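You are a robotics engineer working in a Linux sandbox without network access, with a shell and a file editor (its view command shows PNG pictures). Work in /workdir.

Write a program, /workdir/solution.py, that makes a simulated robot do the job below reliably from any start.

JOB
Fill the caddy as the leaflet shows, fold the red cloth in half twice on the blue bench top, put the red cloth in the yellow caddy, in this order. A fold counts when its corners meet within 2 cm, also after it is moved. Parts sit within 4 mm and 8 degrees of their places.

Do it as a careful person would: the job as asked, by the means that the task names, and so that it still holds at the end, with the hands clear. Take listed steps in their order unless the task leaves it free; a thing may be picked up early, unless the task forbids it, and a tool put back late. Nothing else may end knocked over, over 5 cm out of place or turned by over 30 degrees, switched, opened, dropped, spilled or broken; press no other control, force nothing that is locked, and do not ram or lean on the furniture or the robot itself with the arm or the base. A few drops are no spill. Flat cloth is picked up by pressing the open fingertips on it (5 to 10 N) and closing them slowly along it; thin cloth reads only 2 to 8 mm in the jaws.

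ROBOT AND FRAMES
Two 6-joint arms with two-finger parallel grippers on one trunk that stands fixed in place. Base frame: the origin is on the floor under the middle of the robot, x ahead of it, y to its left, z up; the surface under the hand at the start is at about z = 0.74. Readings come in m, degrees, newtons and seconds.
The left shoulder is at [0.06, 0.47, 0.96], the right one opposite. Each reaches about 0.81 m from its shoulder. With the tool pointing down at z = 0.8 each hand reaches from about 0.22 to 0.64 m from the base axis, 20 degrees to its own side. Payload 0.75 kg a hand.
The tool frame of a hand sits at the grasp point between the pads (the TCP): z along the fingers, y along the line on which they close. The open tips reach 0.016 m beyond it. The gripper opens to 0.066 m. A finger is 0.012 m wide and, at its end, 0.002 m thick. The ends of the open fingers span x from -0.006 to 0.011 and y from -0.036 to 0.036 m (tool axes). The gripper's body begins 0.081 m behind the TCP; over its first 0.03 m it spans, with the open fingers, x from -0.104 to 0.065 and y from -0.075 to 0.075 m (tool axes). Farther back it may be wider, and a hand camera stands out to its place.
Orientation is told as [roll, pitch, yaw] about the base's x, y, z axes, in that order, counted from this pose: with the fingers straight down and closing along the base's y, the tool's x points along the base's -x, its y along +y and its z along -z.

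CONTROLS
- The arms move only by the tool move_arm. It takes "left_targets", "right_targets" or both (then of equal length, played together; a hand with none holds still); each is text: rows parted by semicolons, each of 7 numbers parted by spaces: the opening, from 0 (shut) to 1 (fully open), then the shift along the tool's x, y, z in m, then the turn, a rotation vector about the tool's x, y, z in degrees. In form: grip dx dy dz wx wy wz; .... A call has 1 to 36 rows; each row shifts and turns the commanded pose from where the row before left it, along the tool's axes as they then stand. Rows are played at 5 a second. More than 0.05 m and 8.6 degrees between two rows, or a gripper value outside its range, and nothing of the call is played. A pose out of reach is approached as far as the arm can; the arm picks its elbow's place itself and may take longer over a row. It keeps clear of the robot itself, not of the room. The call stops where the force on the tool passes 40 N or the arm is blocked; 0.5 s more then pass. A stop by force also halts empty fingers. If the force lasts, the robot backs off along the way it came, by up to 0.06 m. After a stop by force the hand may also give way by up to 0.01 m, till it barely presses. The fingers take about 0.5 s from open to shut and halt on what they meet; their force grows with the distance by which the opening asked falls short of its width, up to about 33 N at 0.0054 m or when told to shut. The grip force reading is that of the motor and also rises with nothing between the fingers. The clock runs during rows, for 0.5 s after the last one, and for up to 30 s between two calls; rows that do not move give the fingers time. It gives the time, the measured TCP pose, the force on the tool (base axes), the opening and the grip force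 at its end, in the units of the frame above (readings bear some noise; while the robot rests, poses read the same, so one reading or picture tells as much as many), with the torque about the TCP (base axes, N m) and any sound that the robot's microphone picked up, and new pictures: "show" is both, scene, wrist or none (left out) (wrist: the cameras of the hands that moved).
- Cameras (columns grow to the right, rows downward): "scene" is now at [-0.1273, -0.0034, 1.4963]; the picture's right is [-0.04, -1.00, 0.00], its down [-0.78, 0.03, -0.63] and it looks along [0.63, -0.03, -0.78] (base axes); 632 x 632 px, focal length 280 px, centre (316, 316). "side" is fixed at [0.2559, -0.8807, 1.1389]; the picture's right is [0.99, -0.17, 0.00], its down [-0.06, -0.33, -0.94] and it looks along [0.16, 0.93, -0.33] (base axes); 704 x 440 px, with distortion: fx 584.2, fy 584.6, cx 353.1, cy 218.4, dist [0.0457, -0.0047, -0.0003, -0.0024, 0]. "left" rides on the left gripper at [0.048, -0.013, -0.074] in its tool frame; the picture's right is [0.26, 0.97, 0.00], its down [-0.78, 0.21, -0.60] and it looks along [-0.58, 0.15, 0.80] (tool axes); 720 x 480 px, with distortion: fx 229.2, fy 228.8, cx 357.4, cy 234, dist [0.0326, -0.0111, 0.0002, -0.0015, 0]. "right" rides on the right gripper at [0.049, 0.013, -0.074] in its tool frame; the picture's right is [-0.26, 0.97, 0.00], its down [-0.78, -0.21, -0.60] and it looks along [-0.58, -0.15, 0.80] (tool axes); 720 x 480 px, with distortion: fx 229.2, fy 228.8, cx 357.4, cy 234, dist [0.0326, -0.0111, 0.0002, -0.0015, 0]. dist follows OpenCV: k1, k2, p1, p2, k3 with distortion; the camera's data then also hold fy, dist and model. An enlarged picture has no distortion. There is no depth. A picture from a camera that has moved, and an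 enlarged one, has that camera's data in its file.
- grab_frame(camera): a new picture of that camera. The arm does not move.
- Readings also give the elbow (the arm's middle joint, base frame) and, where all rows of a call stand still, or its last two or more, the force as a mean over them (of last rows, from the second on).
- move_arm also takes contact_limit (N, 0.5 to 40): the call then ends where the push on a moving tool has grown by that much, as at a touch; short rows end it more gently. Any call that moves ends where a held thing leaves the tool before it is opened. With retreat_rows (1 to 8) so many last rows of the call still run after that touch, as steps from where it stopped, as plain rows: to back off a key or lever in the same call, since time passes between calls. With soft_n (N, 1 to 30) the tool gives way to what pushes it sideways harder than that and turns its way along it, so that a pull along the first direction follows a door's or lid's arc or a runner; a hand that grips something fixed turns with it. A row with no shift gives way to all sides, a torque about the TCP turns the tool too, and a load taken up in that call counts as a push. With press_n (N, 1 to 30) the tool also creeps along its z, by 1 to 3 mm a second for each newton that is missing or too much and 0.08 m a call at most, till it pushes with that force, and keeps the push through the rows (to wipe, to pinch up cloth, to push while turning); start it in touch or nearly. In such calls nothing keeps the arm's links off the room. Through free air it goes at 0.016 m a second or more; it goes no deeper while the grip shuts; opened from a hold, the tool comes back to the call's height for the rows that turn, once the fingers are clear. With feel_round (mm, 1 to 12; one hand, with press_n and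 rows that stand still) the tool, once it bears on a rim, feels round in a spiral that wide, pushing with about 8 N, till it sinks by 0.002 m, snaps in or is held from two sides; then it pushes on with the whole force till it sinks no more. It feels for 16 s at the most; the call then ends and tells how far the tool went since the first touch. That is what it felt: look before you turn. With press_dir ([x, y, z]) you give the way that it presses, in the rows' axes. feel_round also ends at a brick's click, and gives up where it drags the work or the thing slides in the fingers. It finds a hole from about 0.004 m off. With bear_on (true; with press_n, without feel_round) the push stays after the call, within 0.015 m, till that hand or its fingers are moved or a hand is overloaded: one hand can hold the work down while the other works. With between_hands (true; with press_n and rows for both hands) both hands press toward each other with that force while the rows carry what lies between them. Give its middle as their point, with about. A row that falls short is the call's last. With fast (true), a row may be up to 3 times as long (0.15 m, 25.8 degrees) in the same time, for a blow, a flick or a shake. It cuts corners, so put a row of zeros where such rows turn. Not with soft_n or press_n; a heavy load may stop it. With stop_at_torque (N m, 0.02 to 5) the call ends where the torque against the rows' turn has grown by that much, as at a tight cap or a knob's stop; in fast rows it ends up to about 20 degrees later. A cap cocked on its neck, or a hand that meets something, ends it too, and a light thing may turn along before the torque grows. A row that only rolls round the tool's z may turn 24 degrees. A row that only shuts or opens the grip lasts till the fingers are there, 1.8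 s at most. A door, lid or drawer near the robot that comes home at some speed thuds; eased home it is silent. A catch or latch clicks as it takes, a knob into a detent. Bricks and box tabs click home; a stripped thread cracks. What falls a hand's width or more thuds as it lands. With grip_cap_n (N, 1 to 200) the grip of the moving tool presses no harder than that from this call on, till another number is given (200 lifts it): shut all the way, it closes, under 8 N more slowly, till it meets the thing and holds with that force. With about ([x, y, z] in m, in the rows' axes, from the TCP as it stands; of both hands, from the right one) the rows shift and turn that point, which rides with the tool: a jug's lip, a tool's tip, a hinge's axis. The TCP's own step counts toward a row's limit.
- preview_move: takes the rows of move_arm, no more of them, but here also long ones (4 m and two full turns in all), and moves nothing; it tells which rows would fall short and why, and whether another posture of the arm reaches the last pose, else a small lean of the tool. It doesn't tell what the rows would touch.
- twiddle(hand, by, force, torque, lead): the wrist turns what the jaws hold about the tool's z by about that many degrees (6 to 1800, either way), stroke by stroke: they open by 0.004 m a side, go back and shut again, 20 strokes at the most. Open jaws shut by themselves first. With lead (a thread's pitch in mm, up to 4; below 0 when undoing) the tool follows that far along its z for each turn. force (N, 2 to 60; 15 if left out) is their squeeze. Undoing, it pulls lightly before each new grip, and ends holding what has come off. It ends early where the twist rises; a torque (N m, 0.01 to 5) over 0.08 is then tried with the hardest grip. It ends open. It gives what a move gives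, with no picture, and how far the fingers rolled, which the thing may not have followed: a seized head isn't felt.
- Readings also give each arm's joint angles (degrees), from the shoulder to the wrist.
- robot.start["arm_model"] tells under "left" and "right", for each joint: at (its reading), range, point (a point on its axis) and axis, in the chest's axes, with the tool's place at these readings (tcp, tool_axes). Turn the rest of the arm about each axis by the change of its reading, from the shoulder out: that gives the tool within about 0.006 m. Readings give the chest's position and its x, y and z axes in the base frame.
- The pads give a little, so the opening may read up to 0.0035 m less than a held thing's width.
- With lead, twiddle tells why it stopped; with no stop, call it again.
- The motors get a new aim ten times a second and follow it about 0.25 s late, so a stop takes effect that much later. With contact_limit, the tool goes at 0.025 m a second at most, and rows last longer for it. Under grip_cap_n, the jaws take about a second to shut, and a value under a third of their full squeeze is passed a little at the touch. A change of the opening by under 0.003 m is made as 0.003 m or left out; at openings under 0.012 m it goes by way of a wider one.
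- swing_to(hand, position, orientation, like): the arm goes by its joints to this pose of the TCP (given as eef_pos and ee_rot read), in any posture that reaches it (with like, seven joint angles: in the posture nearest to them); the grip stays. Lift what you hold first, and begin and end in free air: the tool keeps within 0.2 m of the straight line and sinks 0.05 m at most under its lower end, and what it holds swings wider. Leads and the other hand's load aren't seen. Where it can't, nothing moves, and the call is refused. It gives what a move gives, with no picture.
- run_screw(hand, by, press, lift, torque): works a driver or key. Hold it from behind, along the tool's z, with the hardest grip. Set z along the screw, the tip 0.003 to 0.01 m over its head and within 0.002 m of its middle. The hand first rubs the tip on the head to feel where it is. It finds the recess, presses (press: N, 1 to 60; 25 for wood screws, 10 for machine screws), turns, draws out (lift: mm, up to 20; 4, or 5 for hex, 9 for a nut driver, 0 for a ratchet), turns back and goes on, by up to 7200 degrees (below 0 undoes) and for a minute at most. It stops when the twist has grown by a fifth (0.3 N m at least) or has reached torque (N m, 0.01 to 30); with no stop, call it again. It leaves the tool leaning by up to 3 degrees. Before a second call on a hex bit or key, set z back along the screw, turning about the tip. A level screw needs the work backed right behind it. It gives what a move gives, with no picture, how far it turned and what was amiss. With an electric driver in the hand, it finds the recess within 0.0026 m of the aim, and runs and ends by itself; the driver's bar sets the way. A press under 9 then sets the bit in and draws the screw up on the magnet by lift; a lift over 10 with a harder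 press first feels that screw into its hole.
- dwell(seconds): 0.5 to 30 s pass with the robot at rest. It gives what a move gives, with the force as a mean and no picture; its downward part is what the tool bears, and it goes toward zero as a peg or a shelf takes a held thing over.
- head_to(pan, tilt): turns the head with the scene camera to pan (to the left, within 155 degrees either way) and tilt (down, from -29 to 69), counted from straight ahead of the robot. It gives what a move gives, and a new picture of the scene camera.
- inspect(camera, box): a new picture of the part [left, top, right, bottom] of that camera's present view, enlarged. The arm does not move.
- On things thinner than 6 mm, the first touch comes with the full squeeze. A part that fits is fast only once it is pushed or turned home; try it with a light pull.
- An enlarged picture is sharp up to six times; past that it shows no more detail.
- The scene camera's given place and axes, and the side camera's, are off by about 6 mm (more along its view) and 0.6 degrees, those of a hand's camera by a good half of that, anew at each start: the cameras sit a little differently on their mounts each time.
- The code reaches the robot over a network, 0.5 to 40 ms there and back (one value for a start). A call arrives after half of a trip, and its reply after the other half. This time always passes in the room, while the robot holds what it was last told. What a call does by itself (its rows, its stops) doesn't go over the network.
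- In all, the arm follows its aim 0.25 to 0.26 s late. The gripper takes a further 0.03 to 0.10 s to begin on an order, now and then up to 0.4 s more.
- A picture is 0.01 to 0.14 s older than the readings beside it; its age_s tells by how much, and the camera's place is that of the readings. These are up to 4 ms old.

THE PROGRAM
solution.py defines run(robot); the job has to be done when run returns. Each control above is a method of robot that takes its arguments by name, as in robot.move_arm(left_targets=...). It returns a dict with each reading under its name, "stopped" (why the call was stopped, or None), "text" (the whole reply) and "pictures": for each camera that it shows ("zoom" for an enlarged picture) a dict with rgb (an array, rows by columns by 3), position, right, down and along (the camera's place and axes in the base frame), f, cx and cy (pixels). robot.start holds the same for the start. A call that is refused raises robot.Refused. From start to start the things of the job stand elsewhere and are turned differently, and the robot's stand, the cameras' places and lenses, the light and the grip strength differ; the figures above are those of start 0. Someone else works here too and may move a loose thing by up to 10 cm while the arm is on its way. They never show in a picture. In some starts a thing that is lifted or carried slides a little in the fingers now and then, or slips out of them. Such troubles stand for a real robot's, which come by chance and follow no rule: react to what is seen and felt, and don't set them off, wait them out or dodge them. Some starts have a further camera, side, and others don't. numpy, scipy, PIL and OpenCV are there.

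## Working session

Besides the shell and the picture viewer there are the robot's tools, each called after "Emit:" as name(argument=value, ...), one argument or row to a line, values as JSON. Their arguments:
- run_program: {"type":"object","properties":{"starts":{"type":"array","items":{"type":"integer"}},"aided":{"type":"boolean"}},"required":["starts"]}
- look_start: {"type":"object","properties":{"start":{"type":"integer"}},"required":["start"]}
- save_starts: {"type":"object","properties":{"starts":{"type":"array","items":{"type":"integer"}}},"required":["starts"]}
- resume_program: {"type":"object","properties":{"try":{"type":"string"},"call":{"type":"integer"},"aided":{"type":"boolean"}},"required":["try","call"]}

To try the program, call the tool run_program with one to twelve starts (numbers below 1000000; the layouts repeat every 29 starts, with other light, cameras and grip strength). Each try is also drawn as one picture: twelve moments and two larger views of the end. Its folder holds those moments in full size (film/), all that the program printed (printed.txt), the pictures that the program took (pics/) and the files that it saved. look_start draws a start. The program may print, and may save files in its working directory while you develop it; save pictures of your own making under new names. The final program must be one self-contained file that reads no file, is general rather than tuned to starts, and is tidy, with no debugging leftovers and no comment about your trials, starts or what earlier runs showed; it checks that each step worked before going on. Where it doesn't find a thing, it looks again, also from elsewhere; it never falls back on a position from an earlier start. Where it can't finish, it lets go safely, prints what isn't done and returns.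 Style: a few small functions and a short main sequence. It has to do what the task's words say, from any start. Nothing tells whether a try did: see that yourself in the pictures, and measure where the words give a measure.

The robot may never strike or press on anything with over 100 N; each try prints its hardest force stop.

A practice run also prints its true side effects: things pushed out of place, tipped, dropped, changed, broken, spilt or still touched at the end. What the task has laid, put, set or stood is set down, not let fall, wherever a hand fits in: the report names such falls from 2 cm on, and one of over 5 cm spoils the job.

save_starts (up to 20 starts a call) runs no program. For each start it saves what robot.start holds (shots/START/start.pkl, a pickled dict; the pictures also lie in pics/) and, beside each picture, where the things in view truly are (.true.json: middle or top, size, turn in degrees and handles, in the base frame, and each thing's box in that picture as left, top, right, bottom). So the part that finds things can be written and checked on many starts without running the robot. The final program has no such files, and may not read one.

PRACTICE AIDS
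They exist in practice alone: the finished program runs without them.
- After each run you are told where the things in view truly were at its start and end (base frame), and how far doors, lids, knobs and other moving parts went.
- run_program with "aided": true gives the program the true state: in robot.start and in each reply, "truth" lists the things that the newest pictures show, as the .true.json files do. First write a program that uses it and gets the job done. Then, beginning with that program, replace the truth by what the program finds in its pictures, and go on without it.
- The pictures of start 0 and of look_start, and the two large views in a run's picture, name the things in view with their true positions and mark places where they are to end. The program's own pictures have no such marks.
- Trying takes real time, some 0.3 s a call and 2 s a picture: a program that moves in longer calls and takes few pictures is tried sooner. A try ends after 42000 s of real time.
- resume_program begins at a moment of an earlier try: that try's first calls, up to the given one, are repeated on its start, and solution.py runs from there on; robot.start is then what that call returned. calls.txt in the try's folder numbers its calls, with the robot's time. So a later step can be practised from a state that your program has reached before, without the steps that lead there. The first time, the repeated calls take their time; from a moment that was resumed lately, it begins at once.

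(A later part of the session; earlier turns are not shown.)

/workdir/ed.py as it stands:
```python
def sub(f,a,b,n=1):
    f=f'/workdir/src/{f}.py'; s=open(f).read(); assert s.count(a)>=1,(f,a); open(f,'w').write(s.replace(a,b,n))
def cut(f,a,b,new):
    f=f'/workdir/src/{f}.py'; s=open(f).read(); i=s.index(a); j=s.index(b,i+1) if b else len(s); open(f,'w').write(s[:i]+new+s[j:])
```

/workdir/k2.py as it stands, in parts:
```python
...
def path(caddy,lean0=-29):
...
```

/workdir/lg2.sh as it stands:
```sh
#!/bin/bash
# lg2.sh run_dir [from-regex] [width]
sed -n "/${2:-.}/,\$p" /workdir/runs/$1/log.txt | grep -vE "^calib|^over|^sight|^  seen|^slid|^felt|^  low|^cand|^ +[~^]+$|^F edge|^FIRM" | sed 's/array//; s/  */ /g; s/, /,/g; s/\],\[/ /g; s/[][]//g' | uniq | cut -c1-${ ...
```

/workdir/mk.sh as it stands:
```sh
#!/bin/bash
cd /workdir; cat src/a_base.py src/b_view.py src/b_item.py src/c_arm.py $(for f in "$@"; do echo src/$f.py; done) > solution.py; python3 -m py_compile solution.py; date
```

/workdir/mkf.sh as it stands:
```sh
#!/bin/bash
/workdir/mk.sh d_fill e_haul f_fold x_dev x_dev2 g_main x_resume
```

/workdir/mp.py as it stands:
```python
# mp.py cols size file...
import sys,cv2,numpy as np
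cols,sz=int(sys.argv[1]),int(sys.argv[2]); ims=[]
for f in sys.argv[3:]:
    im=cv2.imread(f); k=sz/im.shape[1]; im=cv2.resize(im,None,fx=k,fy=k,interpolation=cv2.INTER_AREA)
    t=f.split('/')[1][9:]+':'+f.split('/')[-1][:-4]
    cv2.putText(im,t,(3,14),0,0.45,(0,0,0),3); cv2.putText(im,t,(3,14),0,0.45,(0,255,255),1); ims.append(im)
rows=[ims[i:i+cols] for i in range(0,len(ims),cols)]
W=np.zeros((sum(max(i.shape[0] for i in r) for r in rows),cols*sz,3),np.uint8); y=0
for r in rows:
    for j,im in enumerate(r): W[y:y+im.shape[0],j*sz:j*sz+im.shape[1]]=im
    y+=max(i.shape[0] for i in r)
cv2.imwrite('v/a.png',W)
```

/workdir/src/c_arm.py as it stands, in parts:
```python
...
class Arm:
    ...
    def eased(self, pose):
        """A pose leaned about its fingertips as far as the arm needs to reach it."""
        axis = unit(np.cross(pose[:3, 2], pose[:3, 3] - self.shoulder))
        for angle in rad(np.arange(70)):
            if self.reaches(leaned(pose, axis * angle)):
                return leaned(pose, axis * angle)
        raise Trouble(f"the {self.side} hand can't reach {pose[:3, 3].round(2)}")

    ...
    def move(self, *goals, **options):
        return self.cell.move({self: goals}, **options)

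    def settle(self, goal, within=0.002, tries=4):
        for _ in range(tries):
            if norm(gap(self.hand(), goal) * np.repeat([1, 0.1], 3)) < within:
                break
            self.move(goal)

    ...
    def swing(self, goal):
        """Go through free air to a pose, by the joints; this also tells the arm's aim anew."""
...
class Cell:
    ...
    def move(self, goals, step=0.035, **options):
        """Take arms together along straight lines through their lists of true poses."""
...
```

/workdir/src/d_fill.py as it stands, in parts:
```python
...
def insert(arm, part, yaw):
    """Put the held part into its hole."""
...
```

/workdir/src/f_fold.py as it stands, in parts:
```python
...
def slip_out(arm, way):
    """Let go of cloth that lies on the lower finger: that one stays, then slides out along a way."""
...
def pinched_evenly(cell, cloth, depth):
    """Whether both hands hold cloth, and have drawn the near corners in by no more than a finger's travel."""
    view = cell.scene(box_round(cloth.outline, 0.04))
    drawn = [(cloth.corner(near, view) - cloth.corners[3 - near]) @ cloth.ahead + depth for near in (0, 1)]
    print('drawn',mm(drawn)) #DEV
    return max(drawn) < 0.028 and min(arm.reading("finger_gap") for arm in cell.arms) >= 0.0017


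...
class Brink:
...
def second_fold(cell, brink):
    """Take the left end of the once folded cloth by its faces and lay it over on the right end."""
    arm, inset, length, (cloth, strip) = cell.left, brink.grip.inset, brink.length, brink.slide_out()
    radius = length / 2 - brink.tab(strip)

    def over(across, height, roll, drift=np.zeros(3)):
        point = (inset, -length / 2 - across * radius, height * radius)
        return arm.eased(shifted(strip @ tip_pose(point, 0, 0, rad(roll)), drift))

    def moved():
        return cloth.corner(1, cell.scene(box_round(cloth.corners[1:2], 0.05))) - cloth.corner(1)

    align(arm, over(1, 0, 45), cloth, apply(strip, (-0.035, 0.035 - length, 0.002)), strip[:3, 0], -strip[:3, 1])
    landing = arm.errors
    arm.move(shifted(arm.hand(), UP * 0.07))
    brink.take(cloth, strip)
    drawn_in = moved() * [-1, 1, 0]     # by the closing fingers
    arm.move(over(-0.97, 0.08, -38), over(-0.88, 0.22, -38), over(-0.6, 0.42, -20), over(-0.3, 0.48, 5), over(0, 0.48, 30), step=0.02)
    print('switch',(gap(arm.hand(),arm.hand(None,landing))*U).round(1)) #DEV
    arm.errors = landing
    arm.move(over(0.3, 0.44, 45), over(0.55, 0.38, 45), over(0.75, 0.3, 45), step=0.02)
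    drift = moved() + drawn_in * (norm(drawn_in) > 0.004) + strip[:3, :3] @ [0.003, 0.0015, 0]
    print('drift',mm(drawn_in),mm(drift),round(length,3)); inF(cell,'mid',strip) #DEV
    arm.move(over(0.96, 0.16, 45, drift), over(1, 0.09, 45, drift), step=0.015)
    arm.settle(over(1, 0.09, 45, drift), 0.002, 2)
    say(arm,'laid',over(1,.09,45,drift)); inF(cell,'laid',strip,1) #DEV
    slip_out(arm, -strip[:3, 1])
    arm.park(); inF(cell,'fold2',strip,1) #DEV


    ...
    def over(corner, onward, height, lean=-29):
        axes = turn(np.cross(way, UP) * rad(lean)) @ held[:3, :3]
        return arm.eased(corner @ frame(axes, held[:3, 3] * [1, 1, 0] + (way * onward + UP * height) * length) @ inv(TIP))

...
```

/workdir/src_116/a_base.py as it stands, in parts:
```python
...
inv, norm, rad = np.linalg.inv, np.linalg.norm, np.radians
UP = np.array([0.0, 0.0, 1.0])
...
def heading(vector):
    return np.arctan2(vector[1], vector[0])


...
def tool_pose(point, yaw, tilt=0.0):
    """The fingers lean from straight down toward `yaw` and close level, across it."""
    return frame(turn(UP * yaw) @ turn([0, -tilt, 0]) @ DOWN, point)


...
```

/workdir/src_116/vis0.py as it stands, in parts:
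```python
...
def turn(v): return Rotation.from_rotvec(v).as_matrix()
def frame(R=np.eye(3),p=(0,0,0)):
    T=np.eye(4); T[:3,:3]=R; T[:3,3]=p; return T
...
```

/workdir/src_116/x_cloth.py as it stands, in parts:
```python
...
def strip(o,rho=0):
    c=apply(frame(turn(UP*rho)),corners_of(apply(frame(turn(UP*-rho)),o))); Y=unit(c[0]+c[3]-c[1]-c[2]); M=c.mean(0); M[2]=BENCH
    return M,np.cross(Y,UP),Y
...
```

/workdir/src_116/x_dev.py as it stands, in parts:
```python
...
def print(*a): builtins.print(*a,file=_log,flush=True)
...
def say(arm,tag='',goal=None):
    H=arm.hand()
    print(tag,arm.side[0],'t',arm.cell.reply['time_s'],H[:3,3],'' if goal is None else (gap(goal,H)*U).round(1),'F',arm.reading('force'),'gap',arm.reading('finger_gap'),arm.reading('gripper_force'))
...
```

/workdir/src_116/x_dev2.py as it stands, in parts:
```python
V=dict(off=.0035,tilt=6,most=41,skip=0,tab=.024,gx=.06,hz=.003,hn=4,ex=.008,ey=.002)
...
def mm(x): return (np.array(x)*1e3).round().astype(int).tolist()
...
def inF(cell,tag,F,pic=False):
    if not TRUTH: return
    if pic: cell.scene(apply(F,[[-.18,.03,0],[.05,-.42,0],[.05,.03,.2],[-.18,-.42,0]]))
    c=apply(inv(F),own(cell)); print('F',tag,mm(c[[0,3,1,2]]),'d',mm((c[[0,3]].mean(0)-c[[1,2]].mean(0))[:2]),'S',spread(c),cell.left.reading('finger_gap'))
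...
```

```bash
cd /workdir; python3 sm.py 117; for s in 172 159 187 180; do echo == $s; tail -n 14 runs/117_start$s/log.txt | cut -c1-200; done
```

```text
157 L12 %re+ %ma+ FILL@289 {312.6 stopped in row 10 (left hand): the} Q0/-2 f1:15/15 d[-2,-2] f2:17 1h turn:16 hang:18 laid:18 in:16 bay:16 1h bay:17 The job is done.
159 L14 ~ma1 FILL@305 {330.7 stopped in row 2 (right hand): the} Q-8/-2 f1:14/12 d[4,0] f2:14 3h Stopped, because the left hand can't reach [ 0.43 -0.03  0.94]
161 L16 FILL@300 {324.4 stopped in row 1 (left hand): the } Q1/2 {384.2 stopped in row 10 (right hand): th} Q2/2 f1:13/13 d[-10,6] f2:20 2h turn:21 hang:17 laid:18 in:22 bay:22 2h bay:22 The job is done.
162 L17 %sp- ~th1 %th- ~ma1 FILL@422 {467.0 stopped in row 10 (left hand): the} Q0/3 {514.3 stopped in row 8 (left hand): the } Q-3/3 {524.9 stopped in row 3 (right hand): the} <ped in row 3 (right hand): the force on the to> {558.2 stopped in row 10 (right hand): th} Q-1/6 f1:11/13 d[-1,6] f2:16 2h turn:16 hang:13 laid:13 in:14 bay:14 2h bay:14 The job is done.
172 L27 ~th2 ~ma1 FILL@345 {368.1 stopped in row 7 (left hand): the } {370.4 stopped in row 4 (left hand): the } Q-15/-4 f1:11/12 d[2,5] f2:15 5h Stopped, because the left hand can't reach [ 0.43 -0.03  0.94]
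176 L2 %pu+ %re+ FILL@310 {335.9 stopped in row 10 (left hand): the} Q-10/-1 f1:14/11 d[-1,-1] f2:12 2h turn:13 hang:14 laid:12 in:11 bay:11 2h bay:13 The job is done.
177 L3 %re+ ~th1 %th- ~ma3 FILL@412 {443.4 stopped in row 2 (right hand): the} Q4/5 f1:14/10 d[0,4] f2:12 2h turn:13 hang:11 laid:14 in:14 bay:14 2h bay:14 The job is done.
179 L5 %gr+ %re+ FILL@315 {339.3 stopped in row 10 (right hand): th} Q12/9 f1:13/10 <cloth doesn't slide to the bench's edge> d[5,11] f2:19 2h turn:19 hang:17 laid:15 in:19 bay:19 2h bay:19 The job is done.
180 L6 %re+ ~ma1 FILL@344 {366.5 stopped in row 7 (left hand): the } {368.6 stopped in row 4 (left hand): the } Q8/8 f1:14/15 <bench's edge isn't in view> <bench's edge isn't in view> <bench's edge isn't in view> Stopped, because the step 'Brink' doesn't work
182 L8 ~th2 %th- %th+ ~ma1 %ma+ FILL@408 {446.6 stopped in row 10 (left hand): the} Q-1/2 f1:13/8 d[3,6] f2:14 2h turn:14 hang:12 laid:14 in:11 bay:11 3h bay:10 The job is done.
187 L13 %gr+ %sp+ ~th0 %th- %th+ ~ma2 %ma+ FILL@403 Q-6/0 f1:13/13 d[0,-1] f2:14 3h Stopped, because the left hand can't reach [ 0.42 -0.04  0.94]
196 L22 {147.7 stopped in row 9 (right hand): the} <ped in row 9 (right hand): the held thing left> Stopped, because the red isn't seen standing anywhere
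== 172
    arm.swing(tool_pose(point, heading(middle - point), tilt) @ frame(turn(UP * rad(spin))))
    ~~~~~~~~~^^^^^^^^^^^^^^^^^^^^^^^^^^^^^^^^^^^^^^^^^^^^^^^^^^^^^^^^^^^^^^^^^^^^^^^^^^^^^^^
  File "solution.py", line 719, in swing
    angles = self.posture(goal)
  File "solution.py", line 712, in posture
    angles = self.motors(goal, np.array([-side * bearing, 0.4, 1.3, 0, 1.2, -side * spin]))
  File "solution.py", line 589, in motors
    return self.solve(inv(self.stand(self.errors)) @ goal, near + self.errors[:6]) - self.errors[:6]
           ~~~~~~~~~~^^^^^^^^^^^^^^^^^^^^^^^^^^^^^^^^^^^^^^^^^^^^^^^^^^^^^^^^^^^^^
  File "solution.py", line 566, in solve
    raise Trouble(f"the {self.side} hand can't reach {goal[:3, 3].round(2)}")
<run_path>.Trouble: the left hand can't reach [ 0.43 -0.03  0.94]

Stopped, because the left hand can't reach [ 0.43 -0.03  0.94]. Not done: put the cloth in the caddy, check it all.
== 159
    arm.swing(tool_pose(point, heading(middle - point), tilt) @ frame(turn(UP * rad(spin))))
    ~~~~~~~~~^^^^^^^^^^^^^^^^^^^^^^^^^^^^^^^^^^^^^^^^^^^^^^^^^^^^^^^^^^^^^^^^^^^^^^^^^^^^^^^
  File "solution.py", line 719, in swing
    angles = self.posture(goal)
  File "solution.py", line 712, in posture
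    angles = self.motors(goal, np.array([-side * bearing, 0.4, 1.3, 0, 1.2, -side * spin]))
  File "solution.py", line 589, in motors
    return self.solve(inv(self.stand(self.errors)) @ goal, near + self.errors[:6]) - self.errors[:6]
           ~~~~~~~~~~^^^^^^^^^^^^^^^^^^^^^^^^^^^^^^^^^^^^^^^^^^^^^^^^^^^^^^^^^^^^^
  File "solution.py", line 566, in solve
    raise Trouble(f"the {self.side} hand can't reach {goal[:3, 3].round(2)}")
<run_path>.Trouble: the left hand can't reach [ 0.43 -0.03  0.94]

Stopped, because the left hand can't reach [ 0.43 -0.03  0.94]. Not done: put the cloth in the caddy, check it all.
== 187
    arm.swing(tool_pose(point, heading(middle - point), tilt) @ frame(turn(UP * rad(spin))))
    ~~~~~~~~~^^^^^^^^^^^^^^^^^^^^^^^^^^^^^^^^^^^^^^^^^^^^^^^^^^^^^^^^^^^^^^^^^^^^^^^^^^^^^^^
  File "solution.py", line 719, in swing
    angles = self.posture(goal)
  File "solution.py", line 712, in posture
    angles = self.motors(goal, np.array([-side * bearing, 0.4, 1.3, 0, 1.2, -side * spin]))
  File "solution.py", line 589, in motors
    return self.solve(inv(self.stand(self.errors)) @ goal, near + self.errors[:6]) - self.errors[:6]
           ~~~~~~~~~~^^^^^^^^^^^^^^^^^^^^^^^^^^^^^^^^^^^^^^^^^^^^^^^^^^^^^^^^^^^^^
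  File "solution.py", line 566, in solve
    raise Trouble(f"the {self.side} hand can't reach {goal[:3, 3].round(2)}")
<run_path>.Trouble: the left hand can't reach [ 0.42 -0.04  0.94]

Stopped, because the left hand can't reach [ 0.42 -0.04  0.94]. Not done: put the cloth in the caddy, check it all.
== 180
  seen [[13, 4], [13, 3], [6, 2], [5, -2]] box-own [-132, -11] [-138, -9] size [137, 377] 0
the bench's edge isn't in view; trying again
Traceback (most recent call last):
  File "solution.py", line 1879, in run
    step(cell)
    ~~~~^^^^^^
  File "solution.py", line 1841, in fold
    persist(cell, second_fold, persist(cell, Brink, END_GRIP), till=lambda: halved(cell, size / (2, 1), 1))
                               ~~~~~~~^^^^^^^^^^^^^^^^^^^^^^^
  File "solution.py", line 1815, in persist
    raise Trouble(f"the step '{step.__name__.replace('_', ' ')}' doesn't work")
<run_path>.Trouble: the step 'Brink' doesn't work

Stopped, because the step 'Brink' doesn't work. Not done: fold the cloth, put the cloth in the caddy, check it all.
```

```bash
cd /workdir && for f in runs/{08,09,1}*/log.txt; do n=$(grep -c "^take " $f); s=$(grep -c "left the tool.*; trying again" $f); [ $n -gt 0 ] && echo "$(echo $f | cut -d/ -f2) $n $s"; done | awk '{t+=$2; c++; if($3>0){print; k++}} END{print c" tries",t" takes",k" with slips"}'; ./lg2.sh 117_start196 "^loc red" 200 | head -30; ./lg2.sh 117_start162 "FILL\|SAVE fill" 220 | sed -n 1,32p
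```

```text
094_start71 12 1
094_start75 11 1
096_start113 10 1
096_start114 10 1
097_start121 8 1
097_start122 10 1
097_start132 6 2
110_start28 8 1
110_start3 11 2
115_start152 8 1
117_start196 4 1
90 tries 763 takes 11 with slips
loc red  0.298 -0.305 0.739 (( 0.6,-1.2,-0.6),-163,0)
plan right  0.44 -0.202 0.745  0. 30. 40.
take red right 0.95 -0.2 0.5 -1.5 0. -0.2 -0. 
shut r t 145.0  0.297 -0.304 0.822 -1.3 -0.2 -2.4 0.1 0.2 -0.5 F 1.6,2.7,10.5 gap 0.027 24.4
STOP 147.7 stopped in row 9 (right hand): the held thing left the tool; the commanded pose is now the (0.2976,-0.3065,0.9347 -1.1,0.0,-0.3)
stopped in row 9 (right hand): the held thing left the tool; the commanded pose is now the measured one; trying again
Traceback (most recent call last):
 File "solution.py",line 1879,in run
 step(cell)
 File "solution.py",line 1188,in fill
 stow(cell,part)
 File "solution.py",line 1167,in stow
 spots,pose = free_spots(cell,view),locate(cell,view,part)
 File "solution.py",line 960,in locate
 raise Trouble(f"the {part.name} isn't seen standing anywhere")
<run_path>.Trouble: the red isn't seen standing anywhere

Stopped,because the red isn't seen standing anywhere. Not done: fill the caddy,fold the cloth,put the cloth in the caddy,check it all.
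SAVE fill 422.4
C see 423.7 246,414,1 rel 35,-381,1 334,-363,0 299,18,0 S 493 pairs 299 299 0.743 1.0 
C see 424.8 246,414,1 rel 35,-381,1 334,-363,0 299,18,0 S 493 pairs 299 299 0.743 1.0 
C see 440.2 247,392,1 rel -2,-380,1 292,-393,0 298,-11,0 S 489 pairs 298 294 0.743 1.0 
STOP 467.0 stopped in row 10 (left hand): the held thing left the tool; the commanded pose is now the (0.4021,0.372,0.7586 2.9,-1.4,3.9)
Q | t6 5 22,17 =0 g20 | t6 0 18,21 =3 g24
drawn 30,15
C see 493.1 249,388,1 rel -1,-380,1 294,-391,0 291,-9,0 S 489 pairs 291 295 0.749 1.0 
C see 494.2 249,388,1 rel -1,-380,1 294,-391,0 291,-9,0 S 489 pairs 291 295 0.749 1.0 
STOP 514.3 stopped in row 8 (left hand): the held thing left the tool; the commanded pose is now the (0.3954,0.3715,0.7584 0.9,-0.5,6.3)
Q | t6 8 24,13 =-3 g20 | t6 2 19,20 =3 g24
drawn 28,14
STOP 524.9 stopped in row 3 (right hand): the force on the tool passed its limit at 49 N (the reading (0.3888,0.009,0.7608 5.5,6.9,1.6)
stopped in row 3 (right hand): the force on the tool passed its limit at 49 N (the readings are from after the stop); the commanded pose is now the measured one; trying again
C see 536.8 243,384,1 rel -9,-371,1 282,-394,0 292,-12,0 S 484 pairs 292 292 0.751 1.0 
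C see 537.9 243,384,1 rel -9,-371,1 282,-394,0 292,-12,0 S 484 pairs 292 292 0.751 1.0 
STOP 558.2 stopped in row 10 (right hand): the held thing left the tool; the commanded pose is now th (0.3774,0.0026,0.7606 6.5,8.8,1.7)
Q | t6 6 22,16 =-1 g20 | t6 3 16,19 =6 g20
drawn 26,19
L hang left 16,18,-127 21,5,-123 right 8,0,-132 27,-13,-126 pairs 14 24 bend 0.51,0.61
L down left 128,13,-7 130,2,-6 right 121,-3,-11 128,-14,-10 pairs 11 13 bend 0.23,0.69
C see 588.6 462,383,1 rel -3,-381,0 2,-393,1 3,-11,1 S 393 pairs 11 13 0.759 0.54 
SAVE fold1 589.4
C see 590.5 462,383,1 rel -3,-381,0 2,-393,1 3,-11,1 S 393 pairs 11 13 0.759 0.54 
brink 0.7306
off l t 606.1 0.397 0.752 0.75   4.1 -2.2 9.5 1. -0.9 0.4 F -8.5,-10.0,3.1 gap 0.0 25.5
C see 612.0 462,383,1 rel -3,-381,0 2,-393,1 3,-11,1 S 393 pairs 11 13 0.759 0.54 
edge  20.8 -377.7 -0.1 0.394
C see 630.0 442,753,-10 rel -8,-378,11 -3,-390,12 3,-8,12 S 390 pairs 15 13 0.759 0.55 
edge  1.2 -3. -0.8 0.394
align 1,0,0
align 3,0,0
```

```bash
cd /workdir && ls runs/117_start180/pics | tail -8; python3 mp.py 3 500 $(ls runs/117_start180/pics/*.png | tail -3) $(ls runs/117_start196/pics/*.png | tail -6)
```

```text
434_scene.json
434_scene.png
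435_zoom.json
435_zoom.png
436_scene.json
436_scene.png
437_zoom.json
437_zoom.png
```

View /workdir/v/a.png

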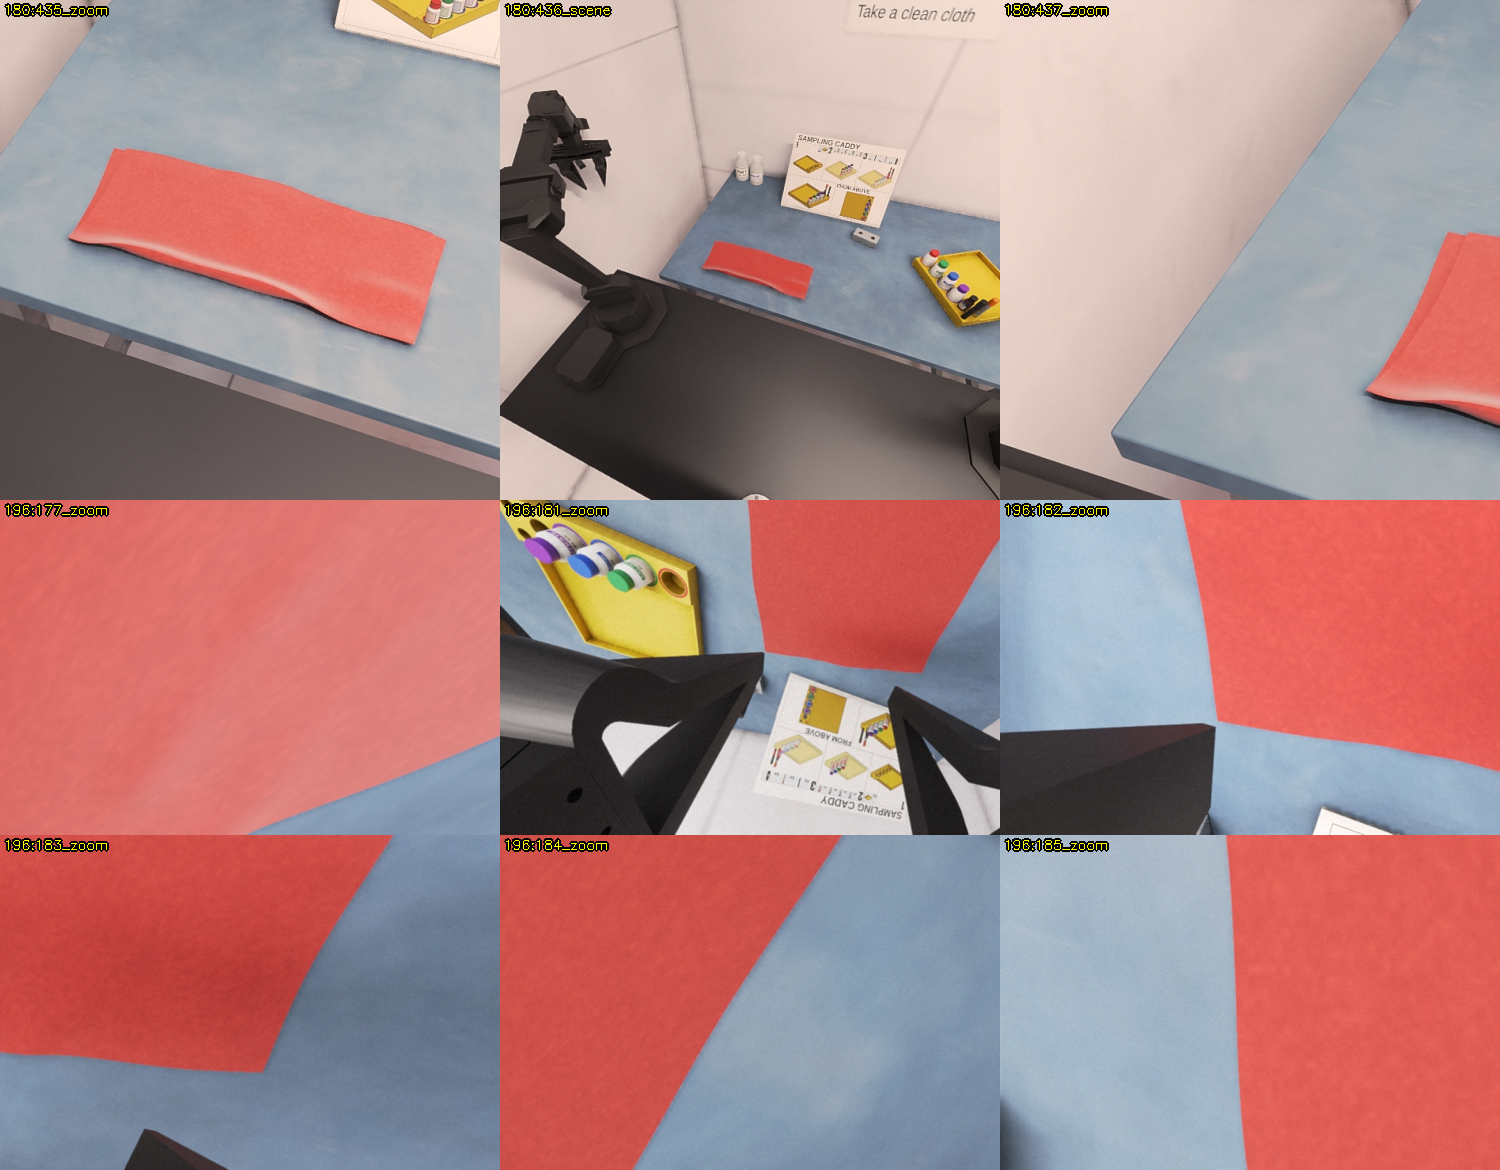

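```bash
cd /workdir && for r in 094_start71 094_start75 096_start113 096_start114 097_start121 097_start122 097_start132 110_start28 110_start3 115_start152; do echo "== $r"; grep -A6 "left the tool.*; trying again" runs/$r/log.txt | grep -E "^loc|^Stopped|Trouble|^cand" | head -3 | cut -c1-150;  grep "^STOP.*left the tool" runs/$r/log.txt | head -2 | cut -c1-40,95-150; done
```

```text
== 094_start71
cand thermometer 0.31 0.74 True [0.65  0.047 0.741]
loc thermometer [0.65  0.047 0.741] (array([ 4.8,  1.1, -3.1]), -178, 0)
STOP 171.6 stopped in row 5 (right hand)now the measured one
== 094_start75
cand thermometer 0.51 0.68 True [ 0.283 -0.117  0.744]
loc thermometer [ 0.283 -0.117  0.744] (array([-2.5,  3.4,  4.4]), -155, 0)
STOP 378.2 stopped in row 5 (right hand)now the measured one
== 096_start113
cand green 0.003 0.99 [ 0.302 -0.072  0.74 ] [-0.003 -0.001]
loc green [ 0.302 -0.072  0.74 ] (array([0.6, 0.3, 0.1]), 85, 0)
STOP 142.9 stopped in row 5 (right hand)now the measured one
== 096_start114
cand thermometer 0.003 0.76 [0.625 0.015 0.744] [0.001 0.002]
loc thermometer [0.626 0.015 0.744] (array([ 0.9,  0.8, -1. ]), -173, 0)
STOP 237.6 stopped in row 5 (left hand):ow the measured one
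== 097_start121
cand spirit 0.003 0.78 [ 0.254 -0.141  0.739] [ 0.001 -0.001]
loc spirit [ 0.254 -0.141  0.739] (array([ 1.5,  1. , -1.6]), -120, 0)
STOP 208.7 stopped in row 5 (right hand)now the measured one
== 097_start122
cand spirit 0.003 0.75 [ 0.315 -0.207  0.739] [ 0.001 -0.   ]
loc spirit [ 0.315 -0.207  0.739] (array([ 0.8,  3.6, -1.7]), -154, 0)
STOP 185.0 stopped in row 7 (right hand)now the measured one
== 097_start132
cand spirit 0.003 0.69 [ 0.299 -0.326  0.74 ] [-0.002  0.   ]
loc spirit [ 0.299 -0.325  0.74 ] (array([ 0.1,  1.4, -0.7]), 39, 0)
cand spirit 0.003 0.38 [ 0.634 -0.075  0.742] [-0.001 -0.002]
STOP 172.3 stopped in row 6 (right hand)now the measured one
STOP 187.8 stopped in row 6 (right hand)now the measured one
== 110_start28
cand spirit 0.003 0.81 [ 0.335 -0.261  0.738] [-0.001 -0.003]
loc spirit [ 0.335 -0.261  0.738] (array([ 1. , -0.3, -2.5]), -5, 0)
STOP 186.7 stopped in row 7 (right hand)now the measured one
STOP 331.6 stopped in row 1 (left hand):ow the measured one
== 110_start3
cand thermometer 0.003 0.74 [ 0.44  -0.126  0.744] [0.002 0.001]
loc thermometer [ 0.441 -0.125  0.744] (array([-1.8,  1.6,  4.4]), 164, 0)
cand thermometer 0.003 0.77 [ 0.442 -0.123  0.746] [-0.     0.002]
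STOP 257.7 stopped in row 6 (right hand)now the measured one
STOP 275.0 stopped in row 6 (right hand)now the measured one
== 115_start152
cand red 0.003 0.98 [ 0.377 -0.156  0.742] [-0.002  0.003]
loc red [ 0.377 -0.156  0.742] (array([-0.2,  1.9,  2.2]), 83, 0)
STOP 143.6 stopped in row 5 (right hand)now the [([0.3733, -0.1711, 0.8698], [4.5, 3.3, 1.7])]
STOP 380.7 stopped in row 10 (right hand now th [([0.3859, -0.1341, 0.7549], [-1.6, -1.6, 0.7])]
```

```bash
cd /workdir && grep -h -B1 "^drawn" runs/1{06,07,08,09,10,11,12,15,16,17}_*/log.txt | grep -v "^--" | paste - - | python3 -c "
import sys,re
for l in sys.stdin:
    d=re.findall(r'drawn \[(-?\d+), (-?\d+)\]',l); g=[int(x) for x in re.findall(r'g(\d+)',l)]
    if d and (max(map(int,d[0]))>=28 or min(g or [99])<17): print(l.strip())
"; for s in 161 179 162 157 176 177 182; do echo == $s; grep -E "^(F (shut|mid|laid|fold2)|drift|switch|align|laid l)" runs/117_start$s/log.txt | head -9 | cut -c1-140; done; python3 st.py 117
```

```text
Q | t6 17 [24, 17] =9 g19 | t8 7 [19, 20] =8 g22	drawn [29, 18]
Q | t6 20 [24, 19] =15 g17 | t22 8 [18, 20] =11 g24	drawn [29, 21]
Q | t6 14 [28, -21] =-36 g0 | t6 10 [22, 18] =5 g23	drawn [28, 18]
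Q | t6 6 [25, 17] =-1 g21 | t6 6 [21, 19] =4 g23	drawn [28, 19]
Q | t6 11 [28, 13] =-4 g19 | t6 -4 [19, 22] =-1 g22	drawn [29, 19]
Q | t6 0 [26, 15] =-11 g19 | t6 -4 [16, 20] =0 g23	drawn [28, 17]
Q | t6 16 [27, 12] =1 g22 | t6 2 [21, 21] =2 g24	drawn [30, 19]
Q | t6 5 [22, 17] =0 g20 | t6 0 [18, 21] =3 g24	drawn [30, 15]
Q | t6 8 [24, 13] =-3 g20 | t6 2 [19, 20] =3 g24	drawn [28, 14]
== 161
align [-1, 1, 0]
align [2, 0, 0]
F shut [[-17, -4, 19], [-9, -12, 15], [-7, -380, 1], [-5, -392, 2]] d [-7, 378] S 388 0.0029
switch [-1.1 -0.  -0.8  0.   0.1  0. ]
drift [-1, 1, 0] [3, 4, 0] 0.392
F mid [[-17, -347, 64], [-18, -354, 46], [-7, -378, 1], [-5, -391, 2]] d [-11, 34] S 77 0.0023
laid l t 485.9 [0.387 0.285 0.767] [ 0.5 -1.2  0.4 -0.3 -0.  -0.1] F [-8.4, 8.8, 4.2] gap 0.0023 28.6
F laid [[-13, -386, 28], [-8, -384, 21], [-3, -387, 1], [-1, -400, 1]] d [-9, 8] S 33 0.0023
F fold2 [[-18, -387, 8], [-10, -385, 5], [-6, -386, 1], [-3, -399, 2]] d [-10, 6] S 20 0.0266
== 179
align [-5, 2, 0]
align [-3, 0, 0]
F shut [[-13, -4, 22], [-11, -13, 17], [-11, -379, 1], [-9, -388, 2]] d [-2, 375] S 385 0.0026
switch [-2.3 -5.4 -1.8 -0.1 -0.  -0.4]
drift [0, 0, 0] [3, 1, 0] 0.389
F mid [[-10, -342, 51], [-9, -336, 44], [-11, -379, 1], [-9, -388, 2]] d [0, 45] S 67 0.0026
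laid l t 561.6 [0.392 0.39  0.766] [ 0.8 -1.  -0.1  0.   0.1  0.5] F [-7.4, 4.8, 5.9] gap 0.0026 24.1
F laid [[-7, -377, 19], [-6, -372, 11], [-11, -380, 1], [-10, -389, 2]] d [4, 10] S 21 0.0026
F fold2 [[-10, -377, 10], [-8, -371, 5], [-15, -380, 1], [-14, -389, 2]] d [5, 11] S 19 0.0262
== 162
align [1, 0, 0]
align [3, 0, 0]
F shut [[-12, -10, 17], [-8, -16, 12], [-8, -379, 1], [-1, -390, 2]] d [-6, 371] S 380 0.0024
switch [-1.5  1.3 -0.   0.   0.   0. ]
drift [-4, 5, 0] [3, 12, 0] 0.394
F mid [[-12, -352, 53], [-12, -350, 41], [-8, -380, 1], [-1, -390, 2]] d [-8, 34] S 64 0.0024
laid l t 656.5 [0.392 0.39  0.768] [ 0.7 -0.7  0.5 -0.1  0.   0.1] F [-5.3, 5.3, 4.5] gap 0.0024 32.7
F laid [[-8, -380, 21], [-6, -376, 10], [-8, -381, 1], [-2, -392, 2]] d [-2, 8] S 23 0.0024
F fold2 [[-7, -384, 6], [-5, -376, 4], [-9, -381, 1], [-2, -392, 2]] d [-1, 6] S 16 0.0269
== 157
align [0, 3, 0]
align [-4, 0, 0]
F shut [[-7, -2, 18], [1, -15, 18], [2, -379, 1], [-3, -392, 2]] d [-2, 377] S 391 0.0025
switch [ 2.8  3.3  0.3  0.  -0.1  0. ]
drift [1, 4, 0] [3, 9, 0] 0.393
F mid [[-8, -355, 64], [-10, -353, 48], [2, -379, 1], [-4, -392, 2]] d [-8, 32] S 72 0.0025
laid l t 406.4 [0.4   0.193 0.767] [ 0.3  0.2  0.2  0.1  0.  -0.2] F [-10.9, 14.4, 4.8] gap 0.0025 33.2
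F laid [[-4, -389, 29], [-3, -383, 18], [2, -382, 1], [-3, -396, 1]] d [-3, 3] S 29 0.0025
F fold2 [[-7, -395, 8], [-1, -385, 5], [0, -381, 1], [-5, -395, 3]] d [-2, -2] S 17 0.0268
== 176
align [-3, 1, 0]
align [-3, 0, 0]
F shut [[-6, -7, 19], [0, -16, 15], [-2, -384, 1], [0, -395, 2]] d [-2, 378] S 388 0.0027
switch [ 3.3 -1.3 -1.4  0.1  0.  -0. ]
drift [0, 0, 0] [3, 1, 0] 0.393
F mid [[-7, -350, 60], [-11, -350, 43], [-2, -384, 1], [0, -396, 2]] d [-8, 40] S 74 0.0023
laid l t 430.9 [0.392 0.397 0.766] [-0.1 -0.4 -0.3 -0.2 -0.   0.1] F [-7.5, 6.2, 5.5] gap 0.0023 33.2
F laid [[-6, -391, 23], [-3, -385, 17], [-2, -385, 1], [0, -397, 2]] d [-4, 3] S 23 0.0023
F fold2 [[-7, -393, 5], [-4, -386, 4], [-5, -383, 1], [-3, -395, 2]] d [-1, -1] S 12 0.0264
== 177
align [-1, 2, 0]
align [1, 0, 0]
F shut [[-15, -8, 21], [-14, -17, 15], [-11, -385, 1], [-9, -394, 2]] d [-4, 377] S 387 0.0034
switch [ 1.5  1.3 -1.2  0.1 -0.1  0.1]
drift [0, 0, 0] [3, 2, 0] 0.39
F mid [[-14, -351, 58], [-16, -349, 43], [-11, -385, 1], [-9, -394, 2]] d [-5, 39] S 71 0.0025
laid l t 540.0 [0.383 0.388 0.763] [-1.7 -0.  -3.3 -0.   0.4 -0.1] F [7.1, -5.6, -4.7] gap 0.0025 26.7
F laid [[-12, -388, 20], [-11, -382, 10], [-11, -386, 1], [-9, -395, 2]] d [-2, 5] S 20 0.0025
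F fold2 [[-11, -390, 10], [-10, -383, 4], [-12, -386, 1], [-10, -395, 2]] d [0, 4] S 12 0.0264
== 182
align [-6, 4, 0]
align [1, 0, 0]
F shut [[-4, -1, 15], [-4, -9, 11], [-2, -378, 1], [-5, -385, 1]] d [-1, 377] S 385 0.0025
switch [-3.8 -1.5 -2.2 -0.3  0.  -0.4]
drift [-1, 1, 0] [3, 2, 0] 0.386
F mid [[-4, -345, 48], [-3, -340, 42], [-2, -378, 1], [-4, -386, 1]] d [0, 40] S 62 0.0022
laid l t 562.7 [0.37  0.432 0.766] [-0.4  0.4 -0.6 -0.2 -0.5 -0.1] F [-5.1, 3.8, 4.9] gap 0.0025 32.8
F laid [[-3, -380, 16], [-1, -373, 9], [-2, -378, 1], [-4, -386, 1]] d [1, 6] S 16 0.0025
F fold2 [[-1, -380, 8], [0, -373, 5], [-2, -378, 1], [-4, -386, 1]] d [3, 6] S 14 0.0263
117:157 f17:-14,2 0,-2 -10,2 | t16:-14,3 -0,-3 -11,1 | i16:-14,4 0,-2 -10,-1 | e17:-14,5 1,-2 -9,-1
117:159 f14:-12,-4 -3,-1 -8,4
117:161 f20:-13,-4 -11,-16 -13,-8 | t21:-13,-4 -13,-16 -14,-9 | i22:-11,-3 -12,-18 -12,-13 | e22:-13,-1 -13,-17 -13,-13
117:162 f16:-11,-7 -8,-6 -16,-3 | t16:-10,-5 -7,-5 -15,-3 | i14:-8,-3 -8,-2 -14,-4 | e14:-10,0 -9,-0 -13,-3
117:172 f15:-10,-5 -6,-3 -14,1
117:176 f12:-12,-4 -1,-4 -9,-2 | t13:-12,-3 -3,-2 -9,-3 | i11:-11,-1 -2,-3 -7,-4 | e13:-13,1 -3,-2 -8,-4
117:177 f12:-9,-3 -5,-2 -12,-1 | t13:-9,-2 -5,-2 -12,-2 | i14:-11,0 1,-0 -7,-2 | e14:-11,2 1,1 -8,-1
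117:179 f19:-9,-2 -12,3 -19,4 | t19:-9,-3 -14,3 -19,2 | i19:-10,0 -12,5 -18,3 | e19:-11,4 -13,8 -18,5
117:180
117:182 f14:-8,2 -6,3 -14,3 | t14:-8,2 -7,4 -14,3 | i11:-10,2 -3,4 -9,-1 | e10:-9,3 -2,2 -9,-2
117:187 f14:-13,2 -1,-0 -10,2
117:196
```

```bash
cd /workdir && cat > sf.py <<'E'
import re,glob,sys,numpy as np
for f in sorted(sum((glob.glob(f'runs/{p}*_start*/log.txt') for p in sys.argv[1:]),[])):
    S={}
    for l in open(f):
        m=re.match(r'F (shut|mid|laid|fold2) (\[\[.*?\]\]) d (\[.*?\]) S (\d+)',l)
        if l.startswith('drift'): dr=re.findall(r'\[(-?\d+), (-?\d+), ',l)
        if m:
            S[m[1]]=np.array(eval(m[2]))
            if m[1]=='fold2':
                a,b,c,d=(S[k] for k in ('shut','mid','laid','fold2'))
                print(f[5:8]+f.split('start')[1][:-8].rjust(4),'shut',*a[:2,:2].mean(0).round().astype(int),*a[2:,:2].mean(0).round().astype(int),'| dr',*[','.join(x) for x in dr],'| slid',*[int((y-x)[2:,1].mean()) for x,y in ((a,b),(b,c),(c,d))],'| z',*b[:2,2],*c[:2,2],'| top',int(c[:2,1].mean()),int(d[:2,1].mean()),'| d',m[3],'S',m[4])
E
python3 sf.py 110 113 114 115 117; cat queue.txt | head -c 600; ls q | head -3; cat rq.py 2>/dev/null | head -20; ls *.py *.sh
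```

```text
110   0 shut -6 -14 -3 -392 | dr 1,0 | slid 0 -1 1 | z 67 46 30 13 | top -383 -387 | d [0, 6] S 14
110   1 shut -16 -6 -8 -383 | dr 0,0 | slid 0 -1 0 | z 59 42 24 11 | top -382 -385 | d [-6, -1] S 17
110  10 shut -6 -12 -7 -390 | dr 0,0 | slid 0 0 0 | z 48 43 18 12 | top -383 -384 | d [-1, 6] S 13
110  11 shut -8 -10 -6 -388 | dr 0,0 | slid 0 0 2 | z 62 46 25 13 | top -383 -386 | d [1, 1] S 13
110  19 shut -4 -8 -4 -386 | dr 0,3 | slid 0 0 2 | z 65 44 28 19 | top -383 -384 | d [1, 0] S 11
110  20 shut 0 -10 0 -388 | dr 0,0 | slid 0 0 1 | z 56 42 20 14 | top -385 -386 | d [2, 1] S 12
110  26 shut -8 -10 -3 -388 | dr 0,0 | slid 0 -1 1 | z 60 45 27 19 | top -389 -392 | d [-2, -4] S 15
110  28 shut -8 -4 -6 -382 | dr -1,2 | slid 0 0 1 | z 63 45 24 17 | top -382 -383 | d [-1, -2] S 13
110   3 shut -17 -10 -10 -390 | dr -1,0 | slid 0 0 0 | z 67 44 30 12 | top -383 -389 | d [-3, 0] S 14
110   6 shut -10 -8 -4 -388 | dr -5,4 | slid 3 0 1 | z 69 39 27 12 | top -387 -391 | d [-9, -7] S 24
110   8 shut -4 -4 -6 -380 | dr 0,3 | slid 2 -2 0 | z 67 49 29 22 | top -384 -388 | d [3, -8] S 17
110   9 shut -4 -9 -2 -387 | dr -1,5 | slid 0 -3 1 | z 72 45 40 20 | top -384 -395 | d [-1, -6] S 16
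115 147 shut 0 -2 -1 -380 | dr 0,0 2,5 | slid 0 -1 -1 | z 58 44 24 12 | top -377 -378 | d [4, 4] S 15
115 150 shut -16 -8 -12 -385 | dr 0,0 3,4 | slid 0 -1 0 | z 60 42 26 15 | top -375 -377 | d [3, 8] S 18
115 152 shut -2 -10 0 -388 | dr 0,2 3,9 | slid 0 -1 0 | z 65 41 29 10 | top -378 -385 | d [0, 5] S 17
115 157 shut -12 -12 -2 -383 | dr 0,3 4,12 | slid 0 -4 3 | z 70 49 36 18 | top -383 -386 | d [-7, -1] S 27
115 159 shut -3 -4 -3 -382 | dr -1,1 3,8 | slid 0 -13 2 | z 65 42 30 10 | top -376 -379 | d [5, 14] S 31
115 160 shut 4 -4 1 -380 | dr 0,3 2,10 | slid 0 -4 3 | z 62 46 26 13 | top -373 -373 | d [4, 7] S 16
115 161 shut -10 -8 -8 -384 | dr -1,2 3,8 | slid 0 0 0 | z 61 46 26 19 | top -378 -381 | d [5, 3] S 12
115 162 shut -6 -14 -4 -390 | dr -2,2 3,8 | slid 0 -3 2 | z 47 41 15 8 | top -384 -383 | d [0, 9] S 20
115 163 shut -12 -8 -10 -386 | dr 0,0 2,10 | slid 6 0 0 | z 59 53 22 16 | top -378 -381 | d [5, 0] S 12
115 169 shut -2 -6 -2 -384 | dr 0,0 3,5 | slid 0 -1 1 | z 65 47 27 12 | top -374 -378 | d [0, 5] S 14
115 170 shut -10 -12 0 -390 | dr -2,1 2,10 | slid 2 0 2 | z 60 47 26 14 | top -384 -386 | d [-6, -1] S 16
117 157 shut -3 -8 0 -386 | dr 1,4 3,9 | slid 0 -3 1 | z 64 48 29 18 | top -386 -390 | d [-2, -2] S 17
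117 159 shut -2 -2 -2 -380 | dr -2,2 4,3 | slid 0 -1 1 | z 68 43 29 11 | top -373 -380 | d [4, 0] S 14
117 161 shut -13 -8 -6 -386 | dr -1,1 3,4 | slid 1 -9 1 | z 64 46 28 21 | top -385 -386 | d [-10, 6] S 20
117 162 shut -10 -13 -4 -384 | dr -4,5 3,12 | slid 0 -1 0 | z 53 41 21 10 | top -378 -380 | d [-1, 6] S 16
117 172 shut 1 -4 -1 -381 | dr 0,0 3,1 | slid 0 0 -1 | z 61 43 23 10 | top -375 -378 | d [2, 5] S 15
117 176 shut -3 -12 -1 -390 | dr 0,0 3,1 | slid 0 -1 2 | z 60 43 23 17 | top -388 -389 | d [-1, -1] S 12
117 177 shut -14 -12 -10 -390 | dr 0,0 3,2 | slid 0 -1 0 | z 58 43 20 10 | top -385 -386 | d [0, 4] S 12
117 179 shut -12 -8 -10 -384 | dr 0,0 3,1 | slid 0 -1 0 | z 51 44 19 11 | top -374 -374 | d [5, 11] S 19
117 182 shut -4 -5 -4 -382 | dr -1,1 3,2 | slid 0 0 0 | z 48 42 16 9 | top -376 -376 | d [3, 6] S 14
117 187 shut -6 -2 0 -380 | dr -1,0 4,2 | slid 0 0 0 | z 71 44 33 14 | top -375 -381 | d [0, -1] S 14
[('103_start20', {'file': 'turned', 'do': "persist(cell, lay_in, persist(cell, Brink, CORNER_GRIP), cell.more['errors'], till=lambda: in_bay(cell))", 'V': {}}), ('103_start5', {'file': 'turned', 'do': "persist(cell, lay_in, persist(cell, Brink, CORNER_GRIP), cell.more['errors'], till=lambda: in_bay(cell))", 'V': {}}), ('103_start13', {'file': 'turned', 'do': "persist(cell, lay_in, persist(cell, Brink, CORNER_GRIP), cell.more['errors'], till=lambda: in_bay(cell))", 'V': {}}), ('103_start21', {'file': 'turned', 'do': "persist(cell, lay_in, persist(cell, Brink, CORNER_GRIP), cell.more['errors'], 0
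3
7
# rq.py 'do' run:save[:V] ... : write the queue and tell the calls to resume from
import sys,os,glob
jobs=[]
for spec in sys.argv[2:]:
    name,save,*v=spec.split(':',2)
    t=[float(l.split()[2]) for l in open(f'runs/{name}/log.txt') if l.startswith(f'SAVE {save} ')][0]
    c=[l.split()[0] for l in open(f'runs/{name}/calls.txt') if l[0].isdigit() and 'swing_to' in l and abs(float(l.split()[1])-t)<.11]
    print(name,'call',c[-1]); jobs.append((name,dict(file=save,do=sys.argv[1],V=eval('dict(%s)'%''.join(v)))))
open('queue.txt','w').write(repr(jobs))
for f in glob.glob('q/*'): os.remove(f)
c1.sh
c2.sh
cal.py
cal2.py
cal3.py
cal4.py
cg.py
ed.py
f1.py
gg.py
gr.sh
hp.py
k1.py
k2.py
lay.py
lg.sh
lg2.sh
lib.py
m2.py
m3.py
m4.py
m5.py
m6.py
m7.py
mk.sh
mkf.sh
mont.py
mp.py
pk.py
qt.py
rq.py
sf.py
sm.py
solution.py
st.py
strip.py
t1.py
t10.py
t11.py
t12.py
t13.py
t14.py
t15.py
t16.py
t17.py
t18.py
t19.py
t2.py
t20.py
t21.py
t22.py
t23.py
t24.py
t25.py
t26.py
t27.py
t28.py
t29.py
t3.py
t30.py
t31.py
t32.py
t33.py
t34.py
t4.py
t40.py
t5.py
t50.py
t51.py
t52.py
t53.py
t54.py
t55.py
t56.py
t57.py
t6.py
t60.py
t61.py
t7.py
t8.py
t9.py
tr.py
ws.py
```

```bash
cd /workdir && export PYTHONPATH=/workdir && python3 - <<'E'
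from ed import *
sub('c_arm','arm.swing(tool_pose(point, heading(middle - point), tilt) @ frame(turn(UP * rad(spin))))','arm.swing(arm.eased(tool_pose(point, heading(middle - point), tilt) @ frame(turn(UP * rad(spin)))))')
sub('f_fold','return max(drawn) < 0.028','return max(drawn) < 0.034')
cut('f_fold','''    drift = moved() + drawn_in''','''    slip_out(arm, -strip[:3, 1])''','''    offset = drawn_in * (norm(drawn_in) > 0.004) + strip[:3, :3] @ [0.003, 0.0015, 0]
    for stop in V.get('stops',((0.88, 0.22), (0.96, 0.16), (1, 0.09), (1, 0.09),(1,.09))):
        drift = moved()
        print('drift',mm(drawn_in),mm(drift),round(length,3)); inF(cell,'mid',strip) #DEV
        arm.move(over(*stop, 45, drift+offset), step=0.015)
    arm.settle(over(1, 0.09, 45, drift+offset), 0.002, 2)
    say(arm,'laid',over(1,.09,45,drift+offset)); inF(cell,'laid',strip,1) #DEV
''')
E
python3 - <<'E'
import sys; sys.path.insert(0,'/workdir')
import numpy as np, json
from PIL import Image
for f in ('runs/117_start180/pics/436_scene.png','runs/117_start180/pics/437_zoom.png'):
    im=np.array(Image.open('/workdir/'+f).convert('RGB')).astype(float); h,w=im.shape[:2]
    if 'zoom' in f:
        for y in (0.2,0.4,0.6,0.75): print([im[int(y*h),int(x*w)].astype(int).tolist() for x in np.linspace(.1,.85,9)])
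E
./mkf.sh; python3 rq.py "persist(cell, second_fold, persist(cell, Brink, END_GRIP))" 117_start161:fold1 115_start159:fold1 117_start157:fold1 115_start160:fold1 117_start179:fold1 110_start9:fold1
```

```text
[[236, 214, 204], [234, 213, 202], [230, 208, 199], [223, 201, 192], [222, 200, 191], [207, 186, 179], [188, 167, 161], [164, 172, 177], [164, 173, 180]]
[[234, 212, 202], [228, 206, 196], [224, 202, 192], [217, 196, 186], [200, 179, 170], [159, 170, 177], [167, 175, 180], [169, 176, 182], [159, 169, 176]]
[[228, 206, 195], [224, 202, 192], [214, 192, 184], [200, 177, 171], [157, 168, 175], [160, 170, 177], [164, 172, 178], [168, 176, 181], [230, 106, 94]]
[[223, 200, 190], [214, 193, 183], [200, 178, 171], [159, 171, 176], [178, 178, 180], [168, 176, 181], [174, 179, 184], [184, 138, 143], [230, 111, 100]]
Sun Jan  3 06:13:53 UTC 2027
117_start161 call 400
115_start159 call 356
117_start157 call 324
115_start160 call 370
117_start179 call 333
110_start9 call 355
```

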